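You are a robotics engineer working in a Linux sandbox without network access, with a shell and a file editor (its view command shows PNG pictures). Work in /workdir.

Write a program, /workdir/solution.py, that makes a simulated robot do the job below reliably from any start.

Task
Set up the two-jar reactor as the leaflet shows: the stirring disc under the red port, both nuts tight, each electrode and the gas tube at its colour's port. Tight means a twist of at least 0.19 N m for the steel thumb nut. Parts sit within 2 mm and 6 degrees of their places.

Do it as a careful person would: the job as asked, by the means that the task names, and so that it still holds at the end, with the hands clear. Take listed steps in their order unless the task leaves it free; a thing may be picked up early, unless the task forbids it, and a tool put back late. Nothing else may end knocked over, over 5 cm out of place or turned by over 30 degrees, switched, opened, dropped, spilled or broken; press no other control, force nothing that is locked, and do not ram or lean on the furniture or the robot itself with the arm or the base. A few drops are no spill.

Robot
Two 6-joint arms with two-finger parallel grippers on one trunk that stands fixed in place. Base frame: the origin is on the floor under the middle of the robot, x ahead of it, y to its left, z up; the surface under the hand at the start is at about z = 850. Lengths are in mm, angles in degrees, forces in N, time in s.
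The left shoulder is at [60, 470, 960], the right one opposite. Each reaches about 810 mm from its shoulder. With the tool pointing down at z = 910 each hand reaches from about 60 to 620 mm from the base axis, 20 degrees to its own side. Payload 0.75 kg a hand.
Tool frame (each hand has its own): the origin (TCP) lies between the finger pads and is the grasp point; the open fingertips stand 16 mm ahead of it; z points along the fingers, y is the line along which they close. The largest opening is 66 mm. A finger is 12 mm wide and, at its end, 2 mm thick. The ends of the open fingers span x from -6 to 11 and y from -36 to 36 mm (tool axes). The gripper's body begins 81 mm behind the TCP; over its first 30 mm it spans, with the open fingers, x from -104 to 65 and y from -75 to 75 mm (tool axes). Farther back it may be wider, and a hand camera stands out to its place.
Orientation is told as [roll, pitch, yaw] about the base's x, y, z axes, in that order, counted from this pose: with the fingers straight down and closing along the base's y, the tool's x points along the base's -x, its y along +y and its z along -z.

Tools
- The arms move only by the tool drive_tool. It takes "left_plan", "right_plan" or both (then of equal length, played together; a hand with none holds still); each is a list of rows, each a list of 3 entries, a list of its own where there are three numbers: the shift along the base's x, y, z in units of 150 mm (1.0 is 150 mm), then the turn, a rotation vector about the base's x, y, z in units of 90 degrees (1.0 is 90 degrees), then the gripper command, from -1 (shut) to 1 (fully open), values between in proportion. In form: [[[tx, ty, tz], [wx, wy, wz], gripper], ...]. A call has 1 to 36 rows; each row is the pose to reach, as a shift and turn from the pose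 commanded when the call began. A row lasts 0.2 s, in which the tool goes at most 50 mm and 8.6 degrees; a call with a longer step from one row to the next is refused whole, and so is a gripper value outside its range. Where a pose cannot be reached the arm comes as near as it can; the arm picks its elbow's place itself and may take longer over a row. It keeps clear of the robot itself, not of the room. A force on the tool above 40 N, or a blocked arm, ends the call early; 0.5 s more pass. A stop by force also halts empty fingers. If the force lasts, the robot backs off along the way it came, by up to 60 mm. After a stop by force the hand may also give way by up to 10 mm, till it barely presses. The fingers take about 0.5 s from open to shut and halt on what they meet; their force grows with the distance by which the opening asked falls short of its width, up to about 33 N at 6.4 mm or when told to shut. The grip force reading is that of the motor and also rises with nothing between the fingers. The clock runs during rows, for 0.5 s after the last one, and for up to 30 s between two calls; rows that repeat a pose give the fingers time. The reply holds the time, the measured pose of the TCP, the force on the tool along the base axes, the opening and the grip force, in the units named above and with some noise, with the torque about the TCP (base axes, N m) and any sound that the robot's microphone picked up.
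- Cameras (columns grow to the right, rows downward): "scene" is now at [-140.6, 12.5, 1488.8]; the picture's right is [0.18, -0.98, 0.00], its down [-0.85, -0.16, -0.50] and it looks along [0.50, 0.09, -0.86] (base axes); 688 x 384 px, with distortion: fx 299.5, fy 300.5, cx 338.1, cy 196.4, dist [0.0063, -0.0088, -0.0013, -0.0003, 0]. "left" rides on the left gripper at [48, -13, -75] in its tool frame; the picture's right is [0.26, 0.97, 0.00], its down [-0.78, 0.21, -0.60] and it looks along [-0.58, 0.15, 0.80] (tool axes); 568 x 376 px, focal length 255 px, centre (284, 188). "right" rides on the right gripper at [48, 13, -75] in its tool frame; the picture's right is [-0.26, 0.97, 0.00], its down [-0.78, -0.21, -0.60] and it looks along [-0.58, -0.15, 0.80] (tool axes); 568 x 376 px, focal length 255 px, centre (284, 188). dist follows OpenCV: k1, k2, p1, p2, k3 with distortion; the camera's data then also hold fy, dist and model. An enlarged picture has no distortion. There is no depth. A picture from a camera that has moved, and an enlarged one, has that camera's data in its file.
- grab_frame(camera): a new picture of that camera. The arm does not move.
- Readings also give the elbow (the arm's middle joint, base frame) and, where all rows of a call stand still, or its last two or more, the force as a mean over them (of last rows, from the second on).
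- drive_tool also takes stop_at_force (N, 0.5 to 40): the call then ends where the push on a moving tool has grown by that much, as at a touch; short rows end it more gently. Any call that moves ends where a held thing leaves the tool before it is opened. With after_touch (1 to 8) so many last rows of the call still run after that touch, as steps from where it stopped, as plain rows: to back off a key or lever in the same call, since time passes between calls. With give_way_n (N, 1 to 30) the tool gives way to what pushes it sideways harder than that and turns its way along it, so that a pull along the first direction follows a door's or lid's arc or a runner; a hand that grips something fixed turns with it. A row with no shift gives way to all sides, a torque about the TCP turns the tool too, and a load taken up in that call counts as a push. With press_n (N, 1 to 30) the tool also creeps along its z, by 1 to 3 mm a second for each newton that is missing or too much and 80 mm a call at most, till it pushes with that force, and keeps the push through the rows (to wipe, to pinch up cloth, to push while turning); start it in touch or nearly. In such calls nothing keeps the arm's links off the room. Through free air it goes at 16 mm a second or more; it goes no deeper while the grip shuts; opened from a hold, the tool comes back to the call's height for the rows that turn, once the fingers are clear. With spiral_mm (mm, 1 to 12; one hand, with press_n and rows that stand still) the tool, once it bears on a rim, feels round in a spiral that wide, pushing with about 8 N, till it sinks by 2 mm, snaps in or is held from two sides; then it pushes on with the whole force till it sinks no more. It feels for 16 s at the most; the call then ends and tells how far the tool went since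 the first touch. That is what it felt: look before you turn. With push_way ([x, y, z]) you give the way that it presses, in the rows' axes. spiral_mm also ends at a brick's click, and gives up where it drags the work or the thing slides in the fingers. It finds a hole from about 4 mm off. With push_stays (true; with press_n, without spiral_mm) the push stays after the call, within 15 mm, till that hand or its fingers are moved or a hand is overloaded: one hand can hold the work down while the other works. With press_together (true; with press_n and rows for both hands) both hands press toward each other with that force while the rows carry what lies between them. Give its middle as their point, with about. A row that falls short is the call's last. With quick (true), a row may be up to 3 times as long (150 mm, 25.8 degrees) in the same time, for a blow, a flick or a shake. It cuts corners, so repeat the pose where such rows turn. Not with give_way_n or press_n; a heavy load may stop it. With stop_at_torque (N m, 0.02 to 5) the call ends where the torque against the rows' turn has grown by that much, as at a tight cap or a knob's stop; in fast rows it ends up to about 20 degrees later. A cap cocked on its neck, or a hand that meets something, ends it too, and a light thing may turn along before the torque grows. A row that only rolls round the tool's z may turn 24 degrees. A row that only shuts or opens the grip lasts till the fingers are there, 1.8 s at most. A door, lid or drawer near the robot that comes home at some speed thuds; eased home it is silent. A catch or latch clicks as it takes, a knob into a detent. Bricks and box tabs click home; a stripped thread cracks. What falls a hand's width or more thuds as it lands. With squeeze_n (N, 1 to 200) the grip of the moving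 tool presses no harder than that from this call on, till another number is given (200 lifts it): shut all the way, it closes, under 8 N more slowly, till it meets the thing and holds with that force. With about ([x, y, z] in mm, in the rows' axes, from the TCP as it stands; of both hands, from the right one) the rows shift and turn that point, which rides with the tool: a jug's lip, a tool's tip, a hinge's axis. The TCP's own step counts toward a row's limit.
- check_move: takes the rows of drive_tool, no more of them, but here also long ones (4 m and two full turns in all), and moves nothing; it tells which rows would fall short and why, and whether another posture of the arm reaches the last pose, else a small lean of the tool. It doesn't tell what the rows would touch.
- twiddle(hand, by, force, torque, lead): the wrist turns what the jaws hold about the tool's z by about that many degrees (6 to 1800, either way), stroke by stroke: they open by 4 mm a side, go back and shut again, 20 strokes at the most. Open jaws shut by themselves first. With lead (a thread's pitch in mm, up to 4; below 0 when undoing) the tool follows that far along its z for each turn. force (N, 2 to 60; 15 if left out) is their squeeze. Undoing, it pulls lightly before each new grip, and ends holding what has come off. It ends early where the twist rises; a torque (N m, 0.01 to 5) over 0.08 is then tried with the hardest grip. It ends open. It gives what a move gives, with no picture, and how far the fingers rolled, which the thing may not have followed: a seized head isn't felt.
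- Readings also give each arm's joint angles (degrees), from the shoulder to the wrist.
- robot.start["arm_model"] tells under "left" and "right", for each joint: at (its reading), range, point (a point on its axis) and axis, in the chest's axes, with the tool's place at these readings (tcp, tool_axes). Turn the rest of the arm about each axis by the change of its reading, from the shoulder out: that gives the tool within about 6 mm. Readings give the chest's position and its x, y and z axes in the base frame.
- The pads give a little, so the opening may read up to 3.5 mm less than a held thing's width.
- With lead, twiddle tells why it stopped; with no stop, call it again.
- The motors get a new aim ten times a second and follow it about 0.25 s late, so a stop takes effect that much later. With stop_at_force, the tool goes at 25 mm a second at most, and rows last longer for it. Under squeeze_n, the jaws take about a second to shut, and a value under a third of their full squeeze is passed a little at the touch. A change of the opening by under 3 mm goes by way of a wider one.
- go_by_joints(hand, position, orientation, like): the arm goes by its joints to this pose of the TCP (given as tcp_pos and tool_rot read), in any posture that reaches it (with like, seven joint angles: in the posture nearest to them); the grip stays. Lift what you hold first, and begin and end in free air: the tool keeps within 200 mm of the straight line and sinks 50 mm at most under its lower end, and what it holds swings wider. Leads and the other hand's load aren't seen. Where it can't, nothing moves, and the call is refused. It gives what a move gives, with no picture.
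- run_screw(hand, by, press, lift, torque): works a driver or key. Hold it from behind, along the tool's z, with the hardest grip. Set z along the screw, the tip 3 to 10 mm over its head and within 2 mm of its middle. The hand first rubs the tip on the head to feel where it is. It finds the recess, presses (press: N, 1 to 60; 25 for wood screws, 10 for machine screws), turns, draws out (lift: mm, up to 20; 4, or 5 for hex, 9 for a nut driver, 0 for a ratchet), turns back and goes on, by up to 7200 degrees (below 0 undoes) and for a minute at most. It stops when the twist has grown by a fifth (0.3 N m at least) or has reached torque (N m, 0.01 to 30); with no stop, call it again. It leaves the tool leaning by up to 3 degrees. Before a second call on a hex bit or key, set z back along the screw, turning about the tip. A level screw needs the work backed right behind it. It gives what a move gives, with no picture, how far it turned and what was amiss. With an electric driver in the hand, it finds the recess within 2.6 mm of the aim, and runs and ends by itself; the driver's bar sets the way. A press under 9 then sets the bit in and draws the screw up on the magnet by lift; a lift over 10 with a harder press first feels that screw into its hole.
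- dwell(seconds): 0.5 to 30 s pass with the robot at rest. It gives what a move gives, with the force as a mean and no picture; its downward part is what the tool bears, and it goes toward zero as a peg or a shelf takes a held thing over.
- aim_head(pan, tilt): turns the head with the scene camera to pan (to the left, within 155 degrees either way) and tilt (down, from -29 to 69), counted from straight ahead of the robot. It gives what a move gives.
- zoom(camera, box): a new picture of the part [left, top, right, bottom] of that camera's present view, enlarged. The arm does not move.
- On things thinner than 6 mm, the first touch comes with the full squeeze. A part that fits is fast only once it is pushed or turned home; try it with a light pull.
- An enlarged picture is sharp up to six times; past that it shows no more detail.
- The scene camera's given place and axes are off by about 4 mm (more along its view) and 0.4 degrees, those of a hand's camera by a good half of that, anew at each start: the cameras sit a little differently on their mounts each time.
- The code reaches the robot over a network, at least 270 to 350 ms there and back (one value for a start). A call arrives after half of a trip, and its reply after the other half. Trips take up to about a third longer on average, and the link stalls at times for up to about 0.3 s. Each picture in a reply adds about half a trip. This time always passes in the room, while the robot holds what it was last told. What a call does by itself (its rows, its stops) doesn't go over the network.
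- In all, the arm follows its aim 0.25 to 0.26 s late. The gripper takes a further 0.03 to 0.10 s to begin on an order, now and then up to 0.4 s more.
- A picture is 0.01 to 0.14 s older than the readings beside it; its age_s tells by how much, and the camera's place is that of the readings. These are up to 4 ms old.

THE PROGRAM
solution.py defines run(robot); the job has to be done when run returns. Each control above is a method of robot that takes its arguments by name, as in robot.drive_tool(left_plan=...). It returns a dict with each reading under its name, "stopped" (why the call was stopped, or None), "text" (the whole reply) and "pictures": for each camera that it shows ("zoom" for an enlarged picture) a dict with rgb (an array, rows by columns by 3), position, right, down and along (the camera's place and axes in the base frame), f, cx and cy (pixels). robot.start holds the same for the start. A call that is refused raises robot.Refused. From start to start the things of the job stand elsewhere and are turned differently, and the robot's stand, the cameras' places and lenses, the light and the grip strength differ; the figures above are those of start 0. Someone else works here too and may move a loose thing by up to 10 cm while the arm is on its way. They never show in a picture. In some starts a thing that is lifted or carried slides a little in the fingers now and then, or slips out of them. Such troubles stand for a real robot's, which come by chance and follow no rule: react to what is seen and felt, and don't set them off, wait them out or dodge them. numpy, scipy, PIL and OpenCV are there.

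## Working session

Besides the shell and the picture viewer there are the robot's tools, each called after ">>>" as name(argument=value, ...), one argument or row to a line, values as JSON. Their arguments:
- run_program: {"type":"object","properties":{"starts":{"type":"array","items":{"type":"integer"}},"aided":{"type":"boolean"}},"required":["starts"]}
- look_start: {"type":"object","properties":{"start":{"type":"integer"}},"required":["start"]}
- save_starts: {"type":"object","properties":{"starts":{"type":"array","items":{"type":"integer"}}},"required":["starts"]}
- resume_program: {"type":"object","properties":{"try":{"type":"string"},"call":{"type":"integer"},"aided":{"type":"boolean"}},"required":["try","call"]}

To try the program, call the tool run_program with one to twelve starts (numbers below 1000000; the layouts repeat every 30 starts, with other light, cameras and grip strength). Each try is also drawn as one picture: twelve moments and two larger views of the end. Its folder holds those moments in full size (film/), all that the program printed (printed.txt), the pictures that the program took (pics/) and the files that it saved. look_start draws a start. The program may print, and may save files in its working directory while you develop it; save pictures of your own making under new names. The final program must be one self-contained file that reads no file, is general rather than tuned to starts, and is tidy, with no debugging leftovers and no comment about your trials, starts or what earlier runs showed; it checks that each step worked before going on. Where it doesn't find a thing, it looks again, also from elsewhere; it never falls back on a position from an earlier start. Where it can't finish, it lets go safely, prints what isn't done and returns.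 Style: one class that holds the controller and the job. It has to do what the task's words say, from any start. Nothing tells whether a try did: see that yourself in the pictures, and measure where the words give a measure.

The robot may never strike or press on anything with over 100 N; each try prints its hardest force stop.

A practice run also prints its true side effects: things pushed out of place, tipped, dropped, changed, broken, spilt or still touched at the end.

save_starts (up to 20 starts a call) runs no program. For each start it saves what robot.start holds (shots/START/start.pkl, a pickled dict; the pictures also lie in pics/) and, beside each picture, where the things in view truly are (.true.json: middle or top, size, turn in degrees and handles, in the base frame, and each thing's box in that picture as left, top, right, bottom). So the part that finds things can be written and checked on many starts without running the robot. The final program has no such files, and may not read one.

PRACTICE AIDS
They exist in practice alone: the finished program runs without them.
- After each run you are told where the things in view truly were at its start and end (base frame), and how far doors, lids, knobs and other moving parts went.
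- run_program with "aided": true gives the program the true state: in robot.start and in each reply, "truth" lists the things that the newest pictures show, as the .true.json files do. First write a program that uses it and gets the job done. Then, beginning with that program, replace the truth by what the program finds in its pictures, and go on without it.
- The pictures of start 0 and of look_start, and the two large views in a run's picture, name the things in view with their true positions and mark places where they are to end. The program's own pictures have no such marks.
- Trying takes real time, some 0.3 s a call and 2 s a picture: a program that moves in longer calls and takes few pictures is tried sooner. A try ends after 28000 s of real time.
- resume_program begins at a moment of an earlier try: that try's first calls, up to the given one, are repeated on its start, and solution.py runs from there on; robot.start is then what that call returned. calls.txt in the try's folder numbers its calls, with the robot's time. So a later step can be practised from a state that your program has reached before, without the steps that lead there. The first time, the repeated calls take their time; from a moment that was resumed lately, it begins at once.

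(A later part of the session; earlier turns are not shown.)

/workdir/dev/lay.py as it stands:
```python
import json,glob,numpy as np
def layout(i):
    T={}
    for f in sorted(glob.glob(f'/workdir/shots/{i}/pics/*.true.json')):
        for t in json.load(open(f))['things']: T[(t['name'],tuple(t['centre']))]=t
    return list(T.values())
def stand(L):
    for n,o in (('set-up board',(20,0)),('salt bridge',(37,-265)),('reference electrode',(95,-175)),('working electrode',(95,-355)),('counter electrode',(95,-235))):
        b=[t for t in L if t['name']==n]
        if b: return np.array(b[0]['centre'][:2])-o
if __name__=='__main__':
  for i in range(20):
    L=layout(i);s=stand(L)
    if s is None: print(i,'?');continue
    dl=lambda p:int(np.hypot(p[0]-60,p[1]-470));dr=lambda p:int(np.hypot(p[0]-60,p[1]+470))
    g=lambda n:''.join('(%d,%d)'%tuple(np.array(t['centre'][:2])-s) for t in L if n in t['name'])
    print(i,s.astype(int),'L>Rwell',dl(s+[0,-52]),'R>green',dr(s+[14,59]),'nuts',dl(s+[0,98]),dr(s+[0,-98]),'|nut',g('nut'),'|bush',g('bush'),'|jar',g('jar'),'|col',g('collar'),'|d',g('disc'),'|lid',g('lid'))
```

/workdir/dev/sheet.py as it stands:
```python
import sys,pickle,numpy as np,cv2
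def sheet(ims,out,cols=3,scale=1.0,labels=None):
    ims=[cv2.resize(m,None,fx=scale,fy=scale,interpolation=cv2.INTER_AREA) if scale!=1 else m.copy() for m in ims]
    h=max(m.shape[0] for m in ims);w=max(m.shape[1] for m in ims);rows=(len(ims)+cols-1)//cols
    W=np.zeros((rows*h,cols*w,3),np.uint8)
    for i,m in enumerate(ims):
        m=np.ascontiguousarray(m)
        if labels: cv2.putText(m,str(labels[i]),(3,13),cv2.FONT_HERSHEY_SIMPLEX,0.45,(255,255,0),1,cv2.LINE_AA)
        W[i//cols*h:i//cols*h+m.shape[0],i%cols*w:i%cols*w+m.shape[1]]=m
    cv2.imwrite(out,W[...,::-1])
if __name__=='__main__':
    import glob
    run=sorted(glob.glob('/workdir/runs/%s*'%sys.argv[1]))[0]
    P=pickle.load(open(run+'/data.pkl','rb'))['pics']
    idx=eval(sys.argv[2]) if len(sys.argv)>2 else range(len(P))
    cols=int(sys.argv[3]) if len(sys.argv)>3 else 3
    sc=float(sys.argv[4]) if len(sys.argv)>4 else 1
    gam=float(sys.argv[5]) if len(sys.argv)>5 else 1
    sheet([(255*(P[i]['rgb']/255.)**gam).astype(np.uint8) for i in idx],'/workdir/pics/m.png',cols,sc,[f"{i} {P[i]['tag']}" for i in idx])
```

```bash
cd /workdir; cat dev/wrap.py; cat dev/mk.py dev/fin.py dev/ed.py dev/ov.py; ls runs/039_start40 runs/039_start40/pics | head -40; ls runs/039_start40/pics | wc -l; head -20 runs/039_start40/calls.txt
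```

```text
import sys,pickle,time,os
sys.path.insert(0,'/workdir/dev')
from job import *
import job,lay
np.set_printoptions(precision=1,suppress=True,linewidth=250,floatmode='fixed')
NAMES={'cell jar':'jar','stirring disc':'disc','sealing collar':'collar','cell lid':'lid','steel thumb nut':'nut','bushing':'bushing','working electrode':'red','reference electrode':'green','counter electrode':'yellow','gas tube':'blue','salt bridge':'bridge'}
class Proxy:
    def __init__(s,robot): s.r=robot;s.start=robot.start;s.Refused=robot.Refused;s.n=0;s.truth={};s.f=open('calls.log','w');s.t=0;s.pics=0;s.keep(robot.start)
    def keep(s,r):
        s.now=r.get('truth') or []
        if isinstance(s.now,dict): s.now=s.now.get('things',[])
        for t in s.now: s.truth[(t['name'],tuple(np.round(np.array(t['centre'])/1)))]=t
    def __getattr__(s,k):
        def call(**kw):
            s.n+=1;r=getattr(s.r,k)(**kw);s.keep(r);s.t=r.get('time_s',s.t);s.pics+=bool(r.get('pictures'))
            print(s.n,s.t,k,{a:(len(b) if 'plan' in a else b) for a,b in kw.items()},r['stopped'],'|',' / '.join(l for l in r['text'].split('\n') if not l.startswith(('left_','right_','chest','head','time_s')))[:600],file=s.f,flush=True)
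            return r
        return call
def fmt(x):
    if isinstance(x,np.ndarray):
        if x.shape==(6,): x=x*[1,1,1,57.3,57.3,57.3]
        if x.shape==(4,4): x=np.r_[x[:3,3],Rotation.from_matrix(x[:3,:3]).as_euler('xyz',degrees=True)]
        return '['+' '.join('%.1f'%v for v in x.ravel())+']'
    if isinstance(x,Record) and hasattr(x,'score'): return 'sc %.2f n %d %s'%(x.score,x.count,fmt(x.step))
    if isinstance(x,float): return '%.2f'%x
    return str(x)
def overlay(view,bodies,others=()):
    img=view.rgb.copy()
    for u in project(view,contour(view,bodies,others)[0]): cv2.circle(img,(int(u[0]*16),int(u[1]*16)),12,(255,0,255),-1,cv2.LINE_AA,4)
    return img
class Enough(Exception): pass
class Dev(Reactor):
    def __init__(s,robot,state=None):
        s.log=open('log.txt','w');os.makedirs('ov',exist_ok=True);s.views=[]
        if state is None: super().__init__(Proxy(robot))
        else:
            s.robot=Proxy(robot);d=pickle.load(open(state,'rb'));s.robot.n=d.pop('n');s.robot.start=d.pop('start');s.__dict__.update(d);s.ground=piled(bare_table(),[s.board,s.shades[1],*[body('base',[tube(105,-110,-50),tube(70,-50,60)],arm.base) for arm in s.arms]])
    def go(s,most=5):
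        s.most=most
        try: s.work()
        except Enough: print('cut off at',s.todo[0].name if s.todo else 'end')
        print('%ds %d pics cpu %d'%(s.robot.t,s.robot.pics,time.process_time()))
    def let_go(s):
        s.most-=1
        if s.most<0 or s.robot.t>2600: raise Enough()
        super().let_go()
    def checkpoint(s):
        d={k:v for k,v in s.__dict__.items() if k not in('robot','log','views','ground')};d['mapped']=(None,None);d['n']=s.robot.n;d['start']=s.robot.start
        pickle.dump(d,open('ck%d.pkl'%s.robot.n,'wb'));s.trace('checkpoint')
    def trace(s,tag,*items):
        items=list(items)
        if items and hasattr(items[0],'rgb'):
            v,b=items[:2];items=items[2:];cv2.imwrite('ov/%03d_%s.jpg'%(s.robot.n,tag),overlay(v,b)[...,::-1],[1,90])
            s.views.append(dict(n=s.robot.n,tag=tag,pose=v.pose,focal=v.focal,centre=v.centre,covers=v.covers,bodies=[(x.name,x.pose) for x in b]));pickle.dump(s.views,open('views.pkl','wb'))
        print(s.robot.n,'%.0fs'%s.robot.t,tag,*map(fmt,items),file=s.log,flush=True)
        if tag=='trouble': s.truth_now(*NAMES.values(),'jar stand')
    def look(s,arm):
        v=super().look(arm);s.trace('look',v,s.landmarks(),arm.name[0],v.found);return v
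    def true_parts(s,origin):
        out=[]
        for t in s.robot.truth.values():
            if t['name'] in NAMES:
                n=NAMES[t['name']];c=np.array(t['centre'])-origin;h=skin(SHAPES[n],8)[:,2].max()
                T=shift(c[0],c[1],t['foot_top_z'][0]-856 if not t['tilt'] else c[2]-h/2)@spin(Z,(t['yaw']+90)*DEG if n in LONG_PARTS else 0)
                if not any(b.name==n and norm(b.pose[:2,3]-T[:2,3])<6 for b in out): out.append(part(n,T))
        return out
    def step_done(s):
        if not hasattr(s,'org'): return
        s.truth_now(s.todo[0].name,'jar stand');s.checkpoint()
    def survey(s):
        super().survey()
        if not s.robot.truth: return
        s.org=np.r_[lay.stand(list(s.robot.truth.values())),856];T=s.true_parts(s.org);out=[];s.truths=list(s.robot.truth.values())
        for b in s.loose:
            t=min([x for x in T if x.name==b.name] or [b],key=lambda x:norm(middle(x)-middle(b)));e=norm(middle(t)[:2]-middle(b)[:2])
            if e>2.5 or t is b or 2<lean(b.pose): out.append('%s(%d,%d):%.0fmm,%.0fdeg'%(b.name,*b.pose[:2,3],e,lean(b.pose)))
        print('survey %ds %d pics cpu %d'%(s.robot.t,s.robot.pics,time.process_time()),'missing',[n for n in LOOKS if s.missing(n)],*out)
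        s.checkpoint()
    def truth_now(s,*names):
        if not hasattr(s,'org'): return
        s.trace('truth',[(NAMES.get(t['name'],t['name']),fmt(np.array(t['centre'])-s.org),t['tilt']) for t in s.robot.now if NAMES.get(t['name'],t['name']) in names])
def old_state(robot,f,cls=None):
    """Loads a checkpoint of an earlier version and fills in what is new."""
    s=(cls or Dev)(robot,f);s.most=5
    for k,v in dict(upset=set(),rockings=0).items(): s.__dict__.setdefault(k,v)
    for t in s.todo: t.__dict__.setdefault('rocked',False);t.__dict__.setdefault('part',None)
    return s
import glob,sys
open('/workdir/dev/job.py','w').write(''.join(open(f).read() for f in sorted(glob.glob('/workdir/src/*.py'))))
"""job.py without the development hooks -> /workdir/dev/final.py"""
import re
s=open('/workdir/dev/job.py').read()
s=re.sub(r"\n    def (trace|checkpoint|step_done)\(.*\):\n        pass\n","",s)
s=''.join(l for l in s.splitlines(True) if not re.match(r"\s+(self\.(trace|checkpoint|step_done)\(|view\.found = |found\[-1\]\.share = )",l))
open('/workdir/dev/final.py','w').write(s)
for i,l in enumerate(s.split('\n')):
    if len(l)>100: print(i+1,len(l),l)
import ast,collections
t=ast.parse(s);c=collections.Counter(re.findall(r'\w+',s))
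names={n.name for n in ast.walk(t) if isinstance(n,ast.FunctionDef)}|{n.id for n in ast.walk(t) if isinstance(n,ast.Name) and isinstance(n.ctx,ast.Store)}|{n.attr for n in ast.walk(t) if isinstance(n,ast.Attribute) and isinstance(n.ctx,ast.Store)}
print('used once',[n for n in names if c[n]==1])
top={n.name for n in t.body if isinstance(n,ast.FunctionDef)}
for f in ast.walk(t):
    if isinstance(f,ast.FunctionDef):
        st={n.id for n in ast.walk(f) if isinstance(n,ast.Name) and isinstance(n.ctx,ast.Store)}|{a.arg for a in f.args.args};ld={n.id for n in ast.walk(f) if isinstance(n,ast.Name) and isinstance(n.ctx,ast.Load)}
        if st-ld-{'_'}: print('unused in',f.name,st-ld-{'_'})
        if st&top: print('shadows in',f.name,st&top)
print(s.count('\n'),'lines')
def sub(f,a,b,n=1):
    p='/workdir/src/'+[x for x in __import__('os').listdir('/workdir/src') if x.startswith(f)][0];s=open(p).read()
    assert s.count(a)>=1,('missing',a)
    assert n!=1 or s.count(a)==1,('multiple',a)
    open(p,'w').write(s.replace(a,b))
import sys,glob,os,cv2
from sheet import sheet
run=sorted(glob.glob('/workdir/runs/%s*'%sys.argv[1]),key=len)[0];fs=[]
if os.path.exists('/workdir/pics/m.png'): os.remove('/workdir/pics/m.png')
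for a in sys.argv[2].split(','): fs+=sorted(glob.glob(run+'/'+a[1:]+'*.png' if a[0]=='/' else run+'/ov/*'+a+'*'))
sheet([cv2.imread(f)[...,::-1] for f in fs],'/workdir/pics/m.png',int(sys.argv[3]) if len(sys.argv)>3 else 3,float(sys.argv[4]) if len(sys.argv)>4 else 1,[os.path.basename(f)[:-4] for f in fs])
runs/039_start40:
calls.txt
film
film.png
pics
printed.txt
solution.py

runs/039_start40/pics:
000_left.json
000_left.png
000_right.json
000_right.png
000_scene.json
000_scene.png
006_zoom.json
006_zoom.png
009_left.json
009_left.png
010_zoom.json
010_zoom.png
011_zoom.json
011_zoom.png
012_zoom.json
012_zoom.png
013_zoom.json
013_zoom.png
014_zoom.json
014_zoom.png
015_zoom.json
015_zoom.png
016_zoom.json
016_zoom.png
019_left.json
019_left.png
020_zoom.json
020_zoom.png
021_zoom.json
021_zoom.png
022_zoom.json
404
1 1.5 s drive_tool
2 3.3 s drive_tool
3 7.2 s drive_tool
4 10.1 s drive_tool
5 10.6 s zoom
6 15.3 s drive_tool
7 15.6 s grab_frame
8 16.4 s zoom
9 17.0 s zoom
10 17.6 s zoom
11 18.2 s zoom
12 18.9 s zoom
13 19.5 s zoom
14 20.1 s zoom
15 22.3 s drive_tool
16 22.7 s grab_frame
17 23.3 s zoom
18 23.8 s zoom
19 24.5 s zoom
20 25.0 s zoom
```

View /workdir/runs/039_start40/film.png

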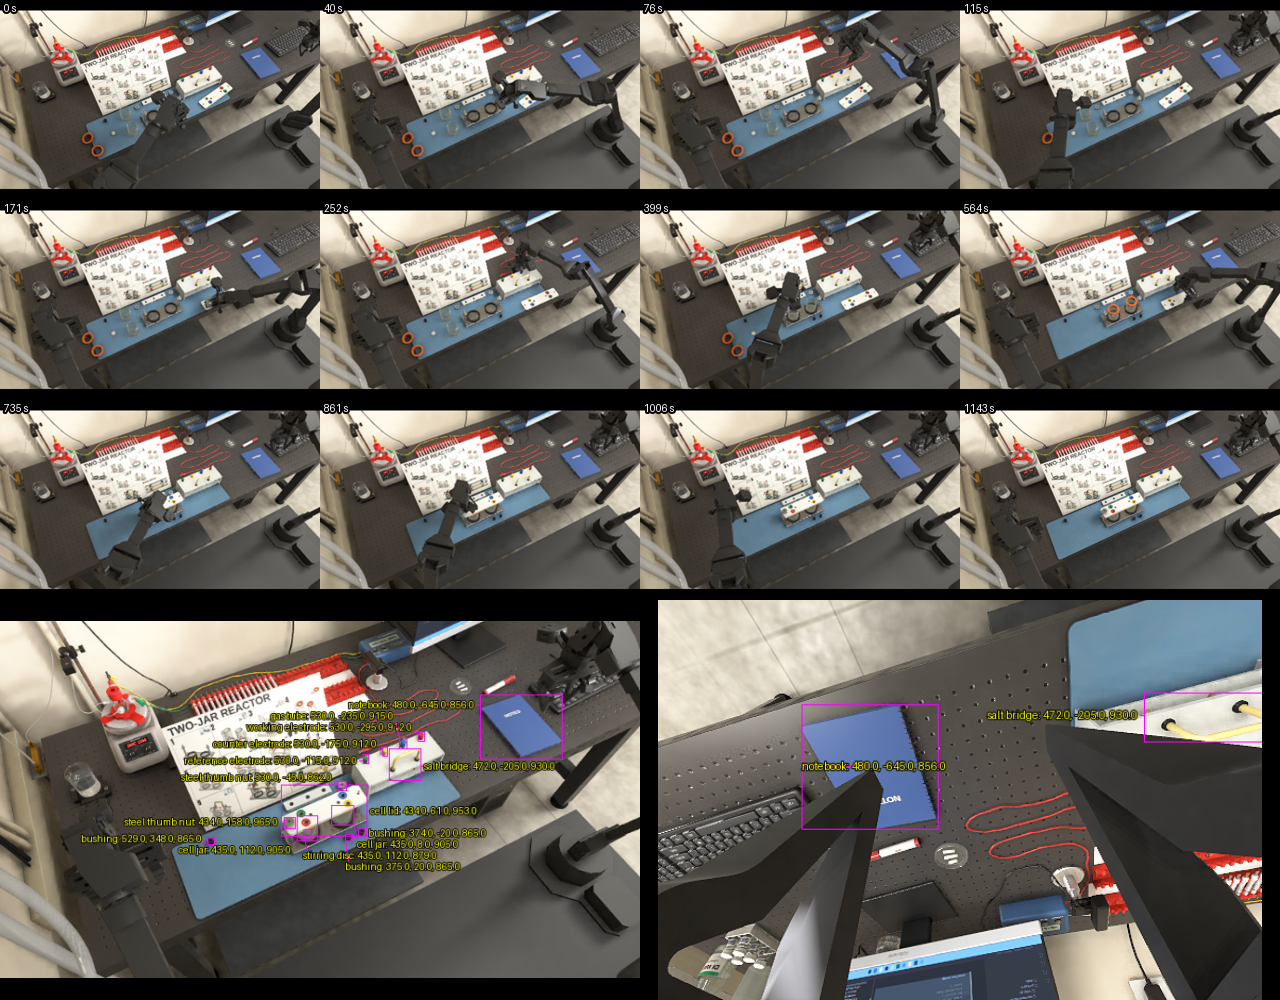

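```bash
cd /workdir; cat runs/039_start40/pics/009_left.json; echo; cat runs/039_start40/pics/010_zoom.json; echo; for s in 40; do ls runs/039_start$s/pics | grep png | sed 's/.png//' | tr '\n' ' '; done; cat dev/sim.py
```

```text
{"position": [331.7, 81.7, 1110.4], "right": [-0.2495, 0.9682, -0.0201], "down": [0.6634, 0.186, 0.7248], "along": [0.7055, 0.1676, -0.6886], "f": 255.3, "cx": 284.0, "cy": 188.0, "age_s": 0.092}
{"position": [331.8, 81.7, 1110.5], "right": [-0.2495, 0.9682, -0.0206], "down": [0.6631, 0.1862, 0.725], "along": [0.7058, 0.1673, -0.6884], "f": 833.9, "cx": -210.7, "cy": 403.1, "age_s": 0.104}
000_left 000_right 000_scene 006_zoom 009_left 010_zoom 011_zoom 012_zoom 013_zoom 014_zoom 015_zoom 016_zoom 019_left 020_zoom 021_zoom 022_zoom 023_zoom 024_zoom 027_left 028_zoom 029_zoom 030_zoom 031_zoom 032_zoom 036_right 038_zoom 039_zoom 041_right 042_zoom 043_zoom 045_zoom 046_zoom 047_zoom 048_zoom 051_right 054_right 055_zoom 056_zoom 057_zoom 058_zoom 059_zoom 060_zoom 061_zoom 062_zoom 067_right 068_zoom 069_zoom 070_zoom 073_right 074_zoom 076_zoom 077_zoom 081_left 082_zoom 084_zoom 085_zoom 086_zoom 090_left 091_zoom 095_left 096_zoom 097_zoom 098_zoom 099_zoom 100_zoom 101_zoom 103_zoom 104_zoom 108_right 109_zoom 112_right 113_zoom 122_right 123_zoom 126_right 127_zoom 139_right 140_zoom 144_right 145_zoom 148_zoom 165_zoom 166_right 175_right 176_zoom 179_zoom 194_zoom 195_right 204_left 205_zoom 207_zoom 218_zoom 219_left 220_zoom 242_left 243_zoom 245_left 246_zoom 248_zoom 258_zoom 259_left 260_zoom 278_left 279_zoom 281_left 282_zoom 285_zoom 293_zoom 294_left 295_zoom 308_left 309_zoom 311_left 312_zoom 314_left 315_zoom 317_zoom 325_zoom 326_left 327_zoom 341_left 342_zoom 345_left 346_zoom 348_zoom 355_zoom 356_left 357_zoom 375_left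 376_zoom 379_right 380_zoom 382_zoom 391_zoom 392_right 403_right 404_zoom 406_zoom 415_zoom 416_right 417_zoom 436_right 437_zoom 441_left 442_zoom 444_left 445_zoom 448_zoom 450_left 451_zoom 454_zoom 466_zoom 467_left 468_zoom 486_zoom 497_zoom 506_zoom 516_zoom 531_left 532_zoom 534_left 535_zoom 624_left 625_zoom 648_left 649_zoom 651_left 652_zoom 656_left 657_zoom 659_left 660_zoom 663_zoom 666_left 667_zoom 668_zoom 670_left 671_zoom 674_left 675_zoom 676_zoom 677_zoom 678_zoom 679_zoom 683_left 684_zoom 687_right 688_zoom 690_right 691_zoom 694_left 695_zoom 696_zoom 697_zoom 698_zoom 699_zoom 701_left 702_zoom 704_left 708_right 710_right 711_zoom """A crude kinematic stand-in for the robot with perfect vision: exercises the code paths and the planner."""
from wrap import *
import traceback
from lay import layout,stand
def perfect(*a,**k): return Record(step=np.zeros(6),cov=spread(.3,.1),score=.9,count=200)
job.search=job.fit=perfect;job.FRICTION_LAG=np.zeros(6)
job.matched=lambda view,thing,others,doubt:Record(**vars(perfect()),pose=thing.pose)
job.convincing=lambda *a:True
class Refused(Exception): pass
class Rob:
    Refused=Refused
    def __init__(s,i,owner): s.start=pickle.load(open(f'/workdir/shots/{i}/start.pkl','rb'));s.o=owner;s.n=0;s.t=0;s.pics=0
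    def reply(s,stopped=None):
        r=dict(s.start);r['stopped']=stopped;s.n+=1
        for a in s.o.arms:
            r[a.name+'_tcp_pos']=a.true[:3,3]+a.shoulder;r[a.name+'_tool_rot']=Rotation.from_matrix(a.true[:3,:3]@DOWN[:3,:3].T).as_euler('xyz',degrees=True);r[a.name+'_grip_width']=a.w
            r[a.name+'_wrist_torque']=-a.true[:3,2]*(.4 if s.o.turns>6 else 0)
        return r
    def drive_tool(s,**k):
        stopped=None
        for a in s.o.arms:
            if a.name+'_plan' in k:
                R=k[a.name+'_plan'];assert 1<=len(R)<=36;prev=a.true;s.t+=.9+.2*len(R)
                for t,w,g in R:
                    T=nudged(a.true,np.r_[np.array(t)*150,np.array(w)*90*DEG]);d=gap(T,prev);prev=T
                    if not(norm(d[:3])<=50 and (norm(d[3:])<=8.6*DEG or (norm(d[3:])<24*DEG and norm(d[:3])<1e-6))): raise Refused('step %s'%fmt(d))
                    q=inverse(T)
                    if (q<JOINT_RANGE[0]-.09).any() or (q>JOINT_RANGE[1]+.02).any(): s.o.note_once('range %s'%np.round(q/DEG))
                    if s.o.travelling:
                        P=hand_points(a.w)[0]
                        if a.held: P=np.r_[P,carry(a.held.pose,skin(a.held.solids,8))]
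                        c=clearance(s.o.terrain(),carry(a.base@T,P))
                        if c.min()<0: s.o.note_once('touch at %s pt %s -> %s from %s to %s in %s'%(fmt(a.base@T),fmt(P[c.argmin()]),fmt(carry(a.base@T,P)[c.argmin()]),fmt(a.base@a.true),fmt(s.o.goal),'/'.join(f.name for f in traceback.extract_stack()[-9:-4])))
                if a.held:
                    low=(a.base@T@a.held.pose)[2,3]
                    if s.o.floor is not None and low<s.o.floor: T=shift(z=s.o.floor-low)@T
                a.true=T;a.w=max((g+1)*33,s.o.wmin)
                if 'stop_at_torque' in k:
                    s.o.turns+=abs(Rotation.from_rotvec(np.array(R[1][1])*90*DEG).magnitude())*(len(R)-1)/6.283
                    if s.o.turns>6: stopped='torque'
        return s.reply(stopped)
    def go_by_joints(s,hand,position,orientation,like): return s.reply()
class Sim(Reactor):
    show=()
    def __init__(s,i):
        s.floor=None;s.wmin=0;s.turns=0;s.travelling=False;s.noted=-9;s.i=i
        super().__init__(Rob(i%20,s));s.org,L=pickle.load(open('/workdir/dev/db.pkl','rb'))[i];s.loose=[part(*x) for x in L]
        for arm in s.arms: arm.base=shift(*arm.shoulder-s.org);arm.true=arm.read=shift(270,10*arm.side,210)@DOWN;arm.parked=True;arm.w=66
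        bases=[body('base',[tube(105,-110,-50),tube(70,-50,60)],arm.base) for arm in s.arms]
        s.ground=piled(bare_table(),[s.board,s.shades[1],*bases]);s.unknown=[]
        s.spots=free_ground(s.terrain(things=[s.stand]),16,6)+12*UP;s.likely=np.ones(len(s.spots));s.wish=s.likely.copy()
    def survey(s): pass
    def look_for(s,*a): pass
    def let_go(s): raise KeyboardInterrupt
    def note_once(s,m):
        if s.robot.n>s.noted+3: print('   !',s.robot.n,s.todo[0].name if s.todo else '',m)
        s.noted=s.robot.n
    def travel(s,*a):
        s.travelling=True;s.goal=a[1];super().travel(*a);s.travelling=False
    def picture(s,arm,*a): s.robot.pics+=1;return s.aimed(arm,view_of(s.robot.start['pictures'][arm.name],None))
    def take(s,way): s.wmin=GRIPS[way.thing.name].width-1;s.floor=None;super().take(way)
    def pull_out(s): s.wmin=0;super().pull_out()
    def screw_on(s,nut): s.wmin=25;s.turns=0;super().screw_on(nut);s.turns=0
    def look(s,arm): return s.picture(arm)
    def insert(s,arm,seat,m): s.floor=seat[2,3];super().insert(arm,seat,m);s.floor=None
    def trace(s,*a):
        if a[0]=='plan': s.plans.append('%s:%s%d%s/%d'%(a[1][:3],a[2][0],a[3],'s%d'%a[7] if a[7] else '',a[4]))
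        if a[0]=='screw' and a[2]>1: s.plans.append('screw%d'%a[2])
        if a[0]=='pull': s.plans.append('pull%d'%min(a[3],999))
        if a[0] in s.show: print(s.robot.n,*[fmt(x) for x in a if not hasattr(x,'rgb')])
if __name__=='__main__':
    for i in sys.argv[1:]:
        t=time.process_time();s=Sim(int(i));s.plans=[];print('==',i,s.org[:2]);
        try: s.work()
        except KeyboardInterrupt: pass
        print(' '.join(s.plans),'| calls',s.robot.n,'pics',s.robot.pics,'t %d cpu %d'%(s.robot.t,time.process_time()-t),flush=True)
```

```bash
cd /workdir/dev; python3 ov.py 039_start40 /pics/444,/pics/445,/pics/448,/pics/450,/pics/451,/pics/454,/pics/659,/pics/660,/pics/663 3 0.8; for n in 444_left 445_zoom 448_zoom 450_left 451_zoom 454_zoom 659_left 660_zoom 663_zoom; do echo -n "$n "; cat ../runs/039_start40/pics/$n.json; echo; done
```

```text
444_left {"position": [505.7, 310.1, 1052.8], "right": [-0.787, 0.6165, 0.0248], "down": [0.5124, 0.6306, 0.5829], "along": [0.3437, 0.4715, -0.8122], "f": 255.3, "cx": 284.0, "cy": 188.0, "age_s": 0.092}
445_zoom {"position": [505.7, 310.1, 1053.1], "right": [-0.787, 0.6165, 0.0243], "down": [0.5121, 0.6307, 0.5831], "along": [0.3441, 0.4713, -0.812], "f": 1152.4, "cx": 278.6, "cy": 655.4, "age_s": 0.091}
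448_zoom {"position": [498.1, 312.9, 980.3], "right": [-0.7811, 0.6241, 0.015], "down": [0.5113, 0.6259, 0.5889], "along": [0.3581, 0.4677, -0.8081], "f": 1221.4, "cx": 325.1, "cy": 485.1, "age_s": 0.083}
450_left {"position": [537.1, 181.2, 1012.9], "right": [-0.9923, -0.1029, 0.0684], "down": [-0.086, 0.9725, 0.2166], "along": [-0.0888, 0.209, -0.9739], "f": 255.3, "cx": 284.0, "cy": 188.0, "age_s": 0.08}
451_zoom {"position": [537.1, 181.3, 1012.7], "right": [-0.9923, -0.103, 0.0688], "down": [-0.0859, 0.9724, 0.2167], "along": [-0.0892, 0.2091, -0.9739], "f": 1158.0, "cx": 291.3, "cy": 573.3, "age_s": 0.082}
454_zoom {"position": [537.6, 157.4, 985.5], "right": [-0.9932, -0.0922, 0.0719], "down": [-0.075, 0.9745, 0.2116], "along": [-0.0895, 0.2047, -0.9747], "f": 1192.5, "cx": 308.8, "cy": 373.7, "age_s": 0.101}
659_left {"position": [438.4, 243.8, 1003.4], "right": [-0.7836, 0.6206, -0.0292], "down": [0.2289, 0.3319, 0.9152], "along": [0.5776, 0.7104, -0.402], "f": 255.3, "cx": 284.0, "cy": 188.0, "age_s": 0.101}
660_zoom {"position": [438.5, 243.8, 1003.6], "right": [-0.7836, 0.6206, -0.0297], "down": [0.2285, 0.3321, 0.9151], "along": [0.5778, 0.7103, -0.402], "f": 1359.7, "cx": 307.4, "cy": 721.6, "age_s": 0.08}
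663_zoom {"position": [474.3, 284.8, 936.4], "right": [-0.7803, 0.6232, -0.051], "down": [0.1637, 0.2823, 0.9452], "along": [0.6035, 0.7293, -0.3224], "f": 1230.0, "cx": 273.6, "cy": 655.3, "age_s": 0.087}
```

View /workdir/pics/m.png

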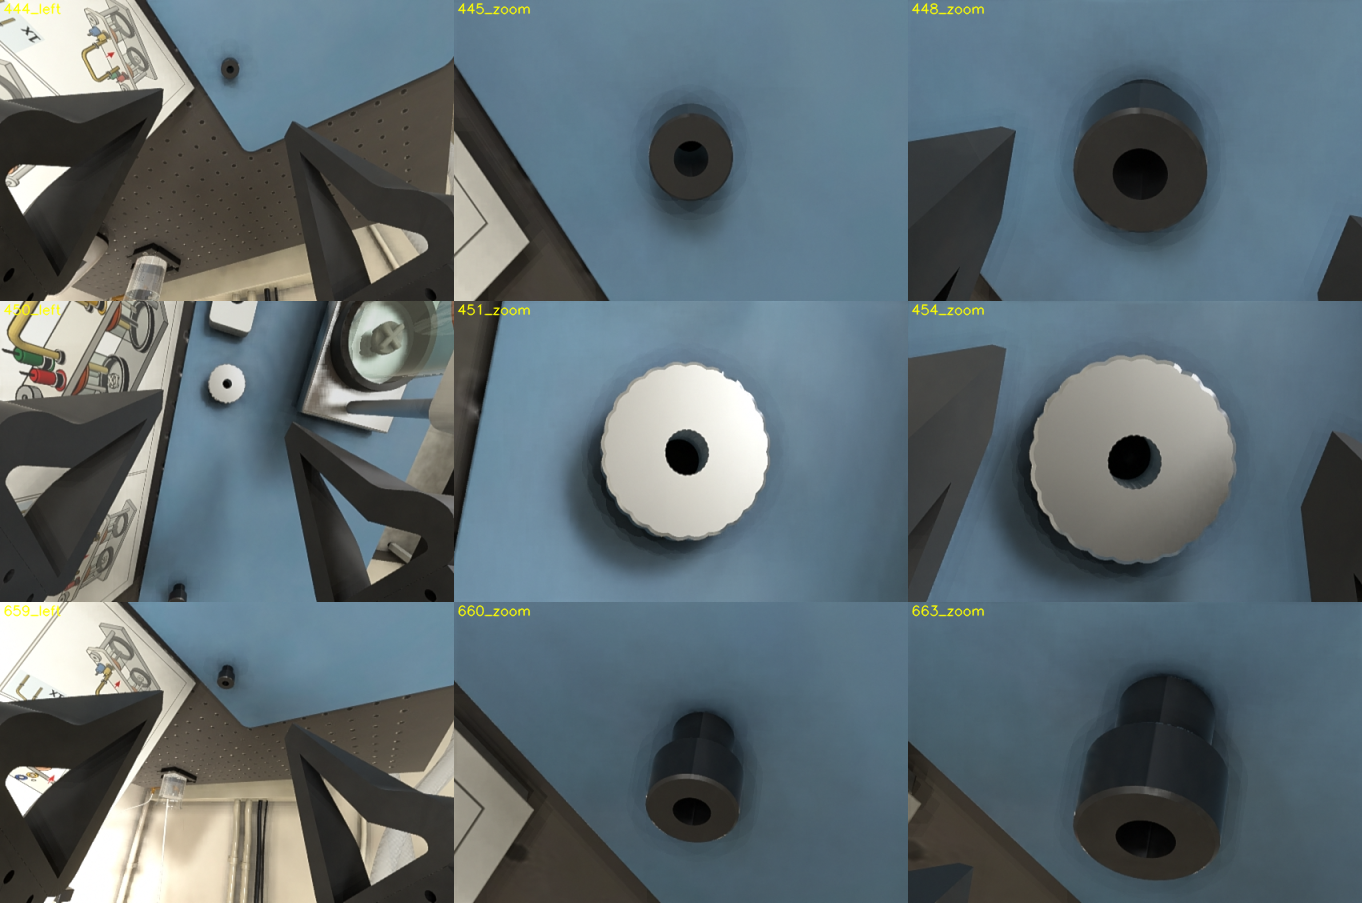

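```bash
cd /workdir; for s in 27 25; do echo == $s; ls runs/039_start$s/pics | grep png | sed 's/.png//;s/_zoom/z/;s/_left/L/;s/_right/R/' | tr '\n' ' '; echo; done; cat dev/sheet.py; ls runs/039_start27/film
```

```text
== 27
000L 000R 000_scene 006z 009L 010z 011z 012z 013z 014z 015z 016z 018z 019z 020z 022L 023z 025z 026z 027z 029L 031z 032z 033z 037R 039z 040z 041z 043R 045z 046z 047z 048z 049z 050z 051z 054R 055z 056z 057z 059z 060z 063R 064z 065z 066z 067z 068z 071R 072z 076L 077z 081R 083z 093R 094z 097R 098z 102R 103z 107z 118z 119R 130L 131z 133z 143z 144L 145z 163L 164z 166L 168z 170z 173L 174z 175z 177L 178z 180z 188z 189L 190z 210L 211z 213L 214z 218z 225z 226L 227z 242L 243z 245L 246z 249L 250z 252z 265z 266L 267z 282z 294L 295z 297L 298z 300z 310z 311L 312z 332L 333z 337L 339L 342R 343z 345R 346z 
== 25
000L 000R 000_scene 006z 009L 010z 011z 012z 013z 014z 015z 016z 017z 020L 021z 022z 023z 024z 026z 028L 029z 030z 031z 033z 034z 038R 039z 040z 042R 043z 045z 046z 048R 049z 050z 054R 055z 059R 060z 071R 072z 074R 076z 080R 081z 085z 100z 101R 116L 117z 120z 128z 129L 130z 153L 154z 157L 158z 160z 163L 164z 166L 167z 169z 179z 180L 181z 200L 201z 204L 205z 208z 216z 217L 218z 231L 232z 234L 235z 237L 238z 240z 251z 252L 254z 272L 273z 275L 276z 278z 287z 288L 289z 307L 308z 312L 315L 318R 322R 324R 327R 331L 333L 336R 337z 339R 340z 342z 354R 356R 359R 361R 364L 366L 369R 371R 375R 378L 380L 382L 384L 388R 391R 394R 396R 399L 402L 405R 408R 411R 415L 417L 420R 422R 424R 426R 430L 433L 436R 439R 441R 444L 447L 450R 453R 455R 457R 460L 464L 467L 470R 472R 475R 478L 480L 483L 485L 488R 490R 492R 494R 496R 500L 502L 505R 507R 510R 513L 515L 517L 521R 523R 525R 528L 530L 532L 535R 537R 539R 541R 545L 547L 549L 552R 555R 557R 560L 563L 567R 569R 572R 575L 577L 579L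 582R 584R 586R 590L 592L 595L 598R 600R 603R 605R 
import sys,pickle,numpy as np,cv2
def sheet(ims,out,cols=3,scale=1.0,labels=None):
    ims=[cv2.resize(m,None,fx=scale,fy=scale,interpolation=cv2.INTER_AREA) if scale!=1 else m.copy() for m in ims]
    h=max(m.shape[0] for m in ims);w=max(m.shape[1] for m in ims);rows=(len(ims)+cols-1)//cols
    W=np.zeros((rows*h,cols*w,3),np.uint8)
    for i,m in enumerate(ims):
        m=np.ascontiguousarray(m)
        if labels: cv2.putText(m,str(labels[i]),(3,13),cv2.FONT_HERSHEY_SIMPLEX,0.45,(255,255,0),1,cv2.LINE_AA)
        W[i//cols*h:i//cols*h+m.shape[0],i%cols*w:i%cols*w+m.shape[1]]=m
    cv2.imwrite(out,W[...,::-1])
if __name__=='__main__':
    import glob
    run=sorted(glob.glob('/workdir/runs/%s*'%sys.argv[1]))[0]
    P=pickle.load(open(run+'/data.pkl','rb'))['pics']
    idx=eval(sys.argv[2]) if len(sys.argv)>2 else range(len(P))
    cols=int(sys.argv[3]) if len(sys.argv)>3 else 3
    sc=float(sys.argv[4]) if len(sys.argv)>4 else 1
    gam=float(sys.argv[5]) if len(sys.argv)>5 else 1
    sheet([(255*(P[i]['rgb']/255.)**gam).astype(np.uint8) for i in idx],'/workdir/pics/m.png',cols,sc,[f"{i} {P[i]['tag']}" for i in idx])
00_0s.png
01_27s.png
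02_47s.png
03_77s.png
04_101s.png
05_130s.png
06_181s.png
07_229s.png
08_286s.png
09_354s.png
10_438s.png
11_522s.png
```

View /workdir/runs/039_start27/film.png

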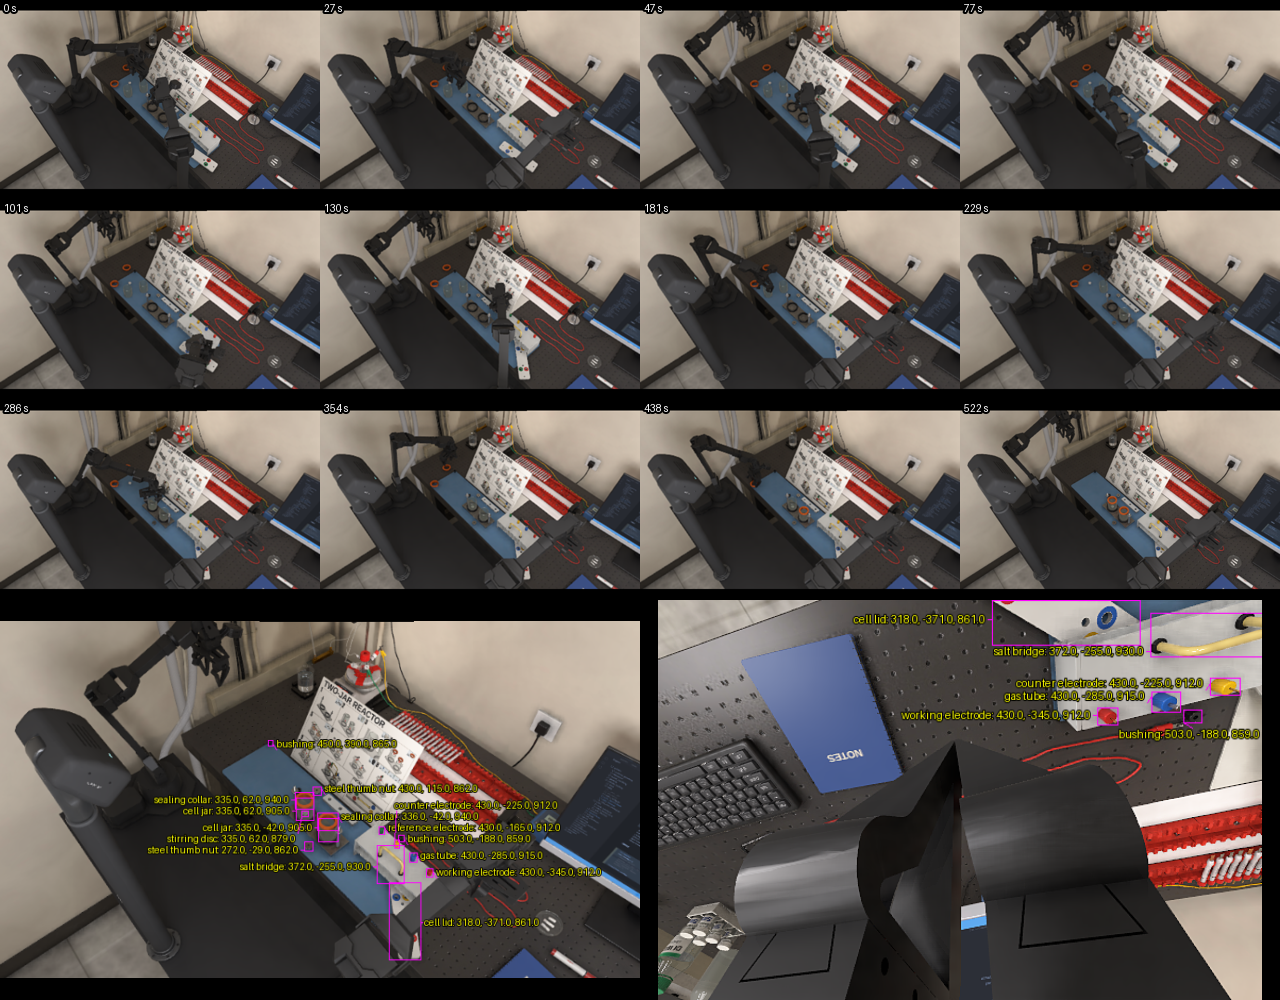

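```bash
cd /workdir/dev; python3 ov.py 039_start27 /pics/081,/pics/083,/pics/093,/pics/094,/pics/097,/pics/098,/pics/102,/pics/103,/pics/342,/pics/343,/pics/345,/pics/346 3 0.8; sed -n 68,100p ../runs/039_start27/calls.txt | tr '\n' ';'; tail -12 ../runs/039_start27/calls.txt | tr '\n' ';'; for n in 081_right 093_right 097_right 102_right 342_right 345_right; do echo -n "$n "; cat ../runs/039_start27/pics/$n.json; echo; done
```

```text
68 96.0 s zoom;69 98.1 s drive_tool;70 100.9 s drive_tool;71 102.7 s drive_tool;72 104.6 s drive_tool;73 108.3 s drive_tool;74 109.9 s drive_tool;75 112.1 s drive_tool;76 112.5 s grab_frame;77 113.1 s zoom;78 115.1 s drive_tool;79 115.5 s grab_frame;80 116.1 s zoom;81 122.7 s drive_tool;82 126.1 s drive_tool;83 126.5 s grab_frame;84 127.1 s zoom;85 129.0 s drive_tool;86 130.5 s drive_tool;87 130.9 s zoom;88 133.1 s drive_tool;89 135.3 s drive_tool;90 137.2 s drive_tool;91 139.1 s drive_tool;92 141.0 s drive_tool;93 142.4 s drive_tool;94 144.3 s drive_tool;95 151.3 s drive_tool;96 151.7 s zoom;97 152.5 s grab_frame;98 154.4 s drive_tool;99 156.9 s drive_tool;100 158.8 s drive_tool;295 492.9 s drive_tool;296 493.4 s grab_frame;297 498.0 s drive_tool;298 502.5 s drive_tool;299 502.9 s grab_frame;300 503.9 s zoom;301 509.1 s drive_tool;302 509.4 s grab_frame;303 510.1 s zoom;304 512.2 s drive_tool;305 516.0 s drive_tool;306 521.3 s drive_tool;081_right {"position": [278.5, -227.3, 997.7], "right": [0.9934, 0.0786, 0.0829], "down": [-0.0346, -0.4837, 0.8745], "along": [0.1088, -0.8717, -0.4779], "f": 255.3, "cx": 284.0, "cy": 188.0, "age_s": 0.098}
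093_right {"position": [265.9, -235.2, 996.4], "right": [0.9928, 0.078, 0.0901], "down": [-0.04, -0.4938, 0.8687], "along": [0.1122, -0.8661, -0.4871], "f": 255.3, "cx": 284.0, "cy": 188.0, "age_s": 0.122}
097_right {"position": [257.6, -214.6, 1044.1], "right": [0.9916, 0.0862, 0.0961], "down": [-0.0395, -0.5065, 0.8613], "along": [0.1229, -0.858, -0.4989], "f": 255.3, "cx": 284.0, "cy": 188.0, "age_s": 0.117}
102_right {"position": [418.0, -143.7, 1001.0], "right": [-0.9578, 0.2843, 0.0426], "down": [0.2511, 0.7553, 0.6053], "along": [0.14, 0.5905, -0.7948], "f": 255.3, "cx": 284.0, "cy": 188.0, "age_s": 0.107}
342_right {"position": [391.1, -139.6, 1126.5], "right": [0.9583, -0.265, -0.1062], "down": [-0.2055, -0.8985, 0.3877], "along": [-0.1982, -0.3498, -0.9157], "f": 255.3, "cx": 284.0, "cy": 188.0, "age_s": 0.124}
345_right {"position": [209.1, -336.6, 1013.5], "right": [0.5127, 0.8528, 0.0996], "down": [0.4725, -0.3771, 0.7966], "along": [0.7169, -0.3613, -0.5963], "f": 255.3, "cx": 284.0, "cy": 188.0, "age_s": 0.109}
```

View /workdir/pics/m.png

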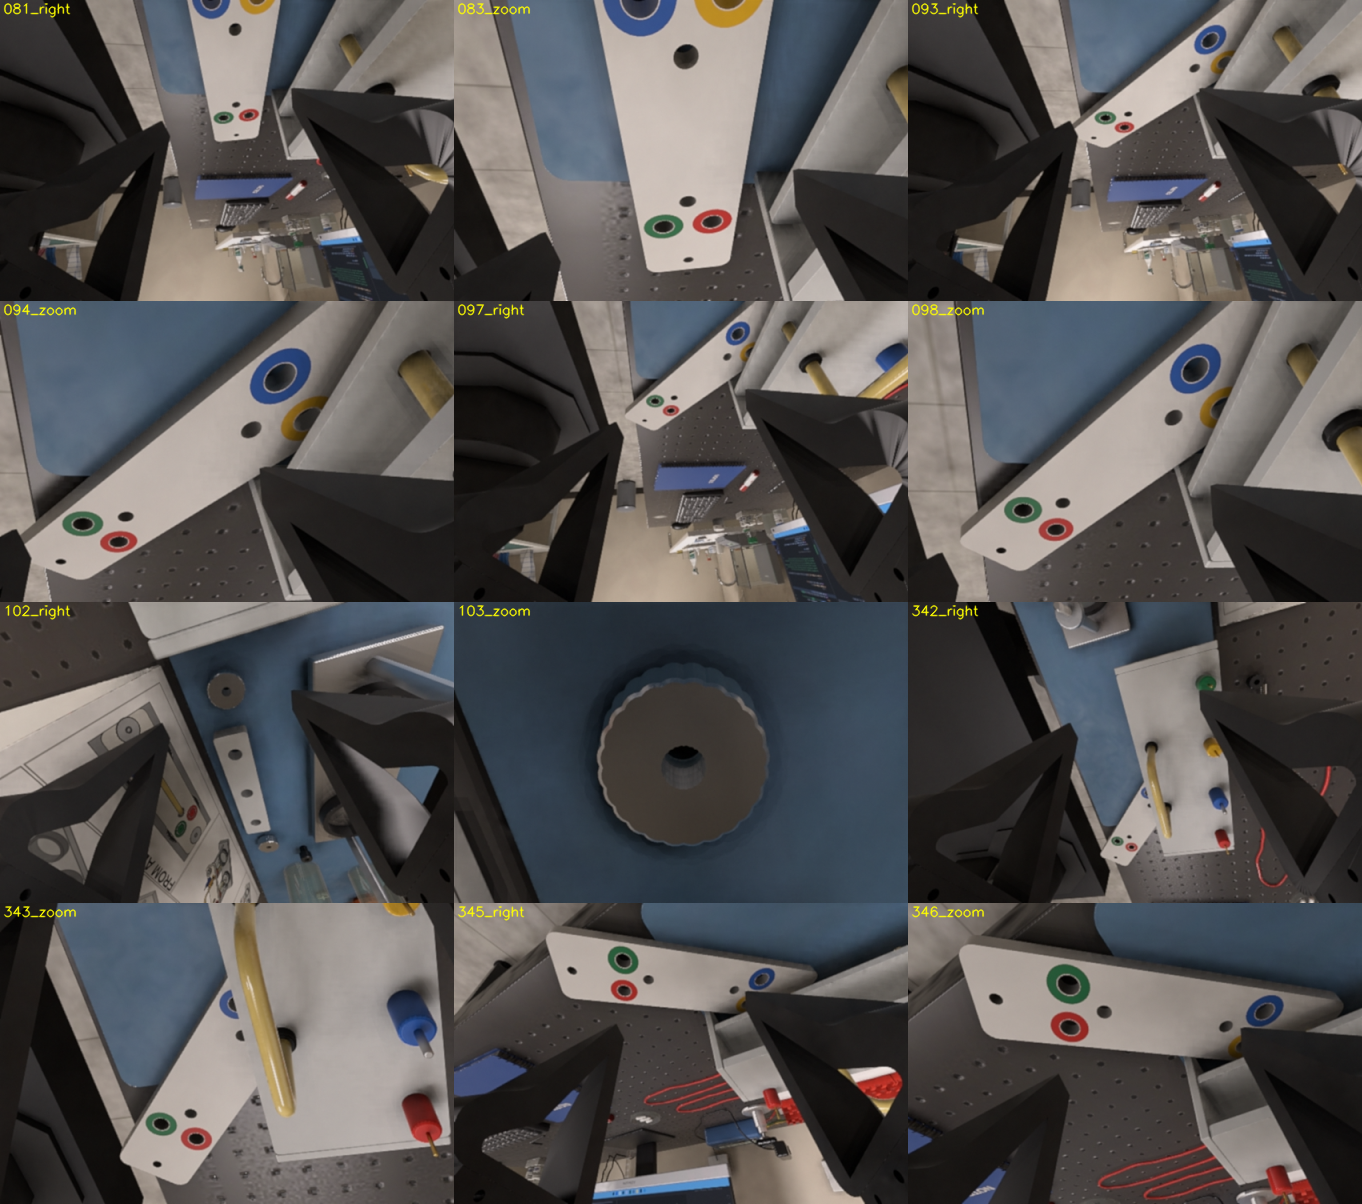

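```bash
cd /workdir/dev; python3 ov.py 039_start25 /pics/059,/pics/071,/pics/074,/pics/336,/pics/339,/pics/342,/pics/354,/pics/356,/pics/359 3 0.8; sed -n 295,322p ../runs/039_start25/calls.txt | tr '\n' ';'
```

```text
295 533.4 s grab_frame;296 534.1 s zoom;297 536.1 s drive_tool;298 536.5 s zoom;299 538.6 s drive_tool;300 540.8 s drive_tool;301 542.7 s drive_tool;302 544.1 s drive_tool;303 545.9 s drive_tool;304 551.3 s drive_tool;305 552.5 s drive_tool;306 554.2 s drive_tool;307 555.8 s drive_tool;308 564.7 s drive_tool;309 565.0 s grab_frame;310 569.6 s drive_tool;311 570.0 s grab_frame;312 572.4 s drive_tool;313 572.8 s grab_frame;314 576.4 s drive_tool;315 576.7 s grab_frame;316 582.3 s drive_tool;317 586.6 s drive_tool;318 586.9 s grab_frame;319 588.7 s drive_tool;320 589.0 s grab_frame;321 593.5 s drive_tool;322 598.0 s drive_tool;
```

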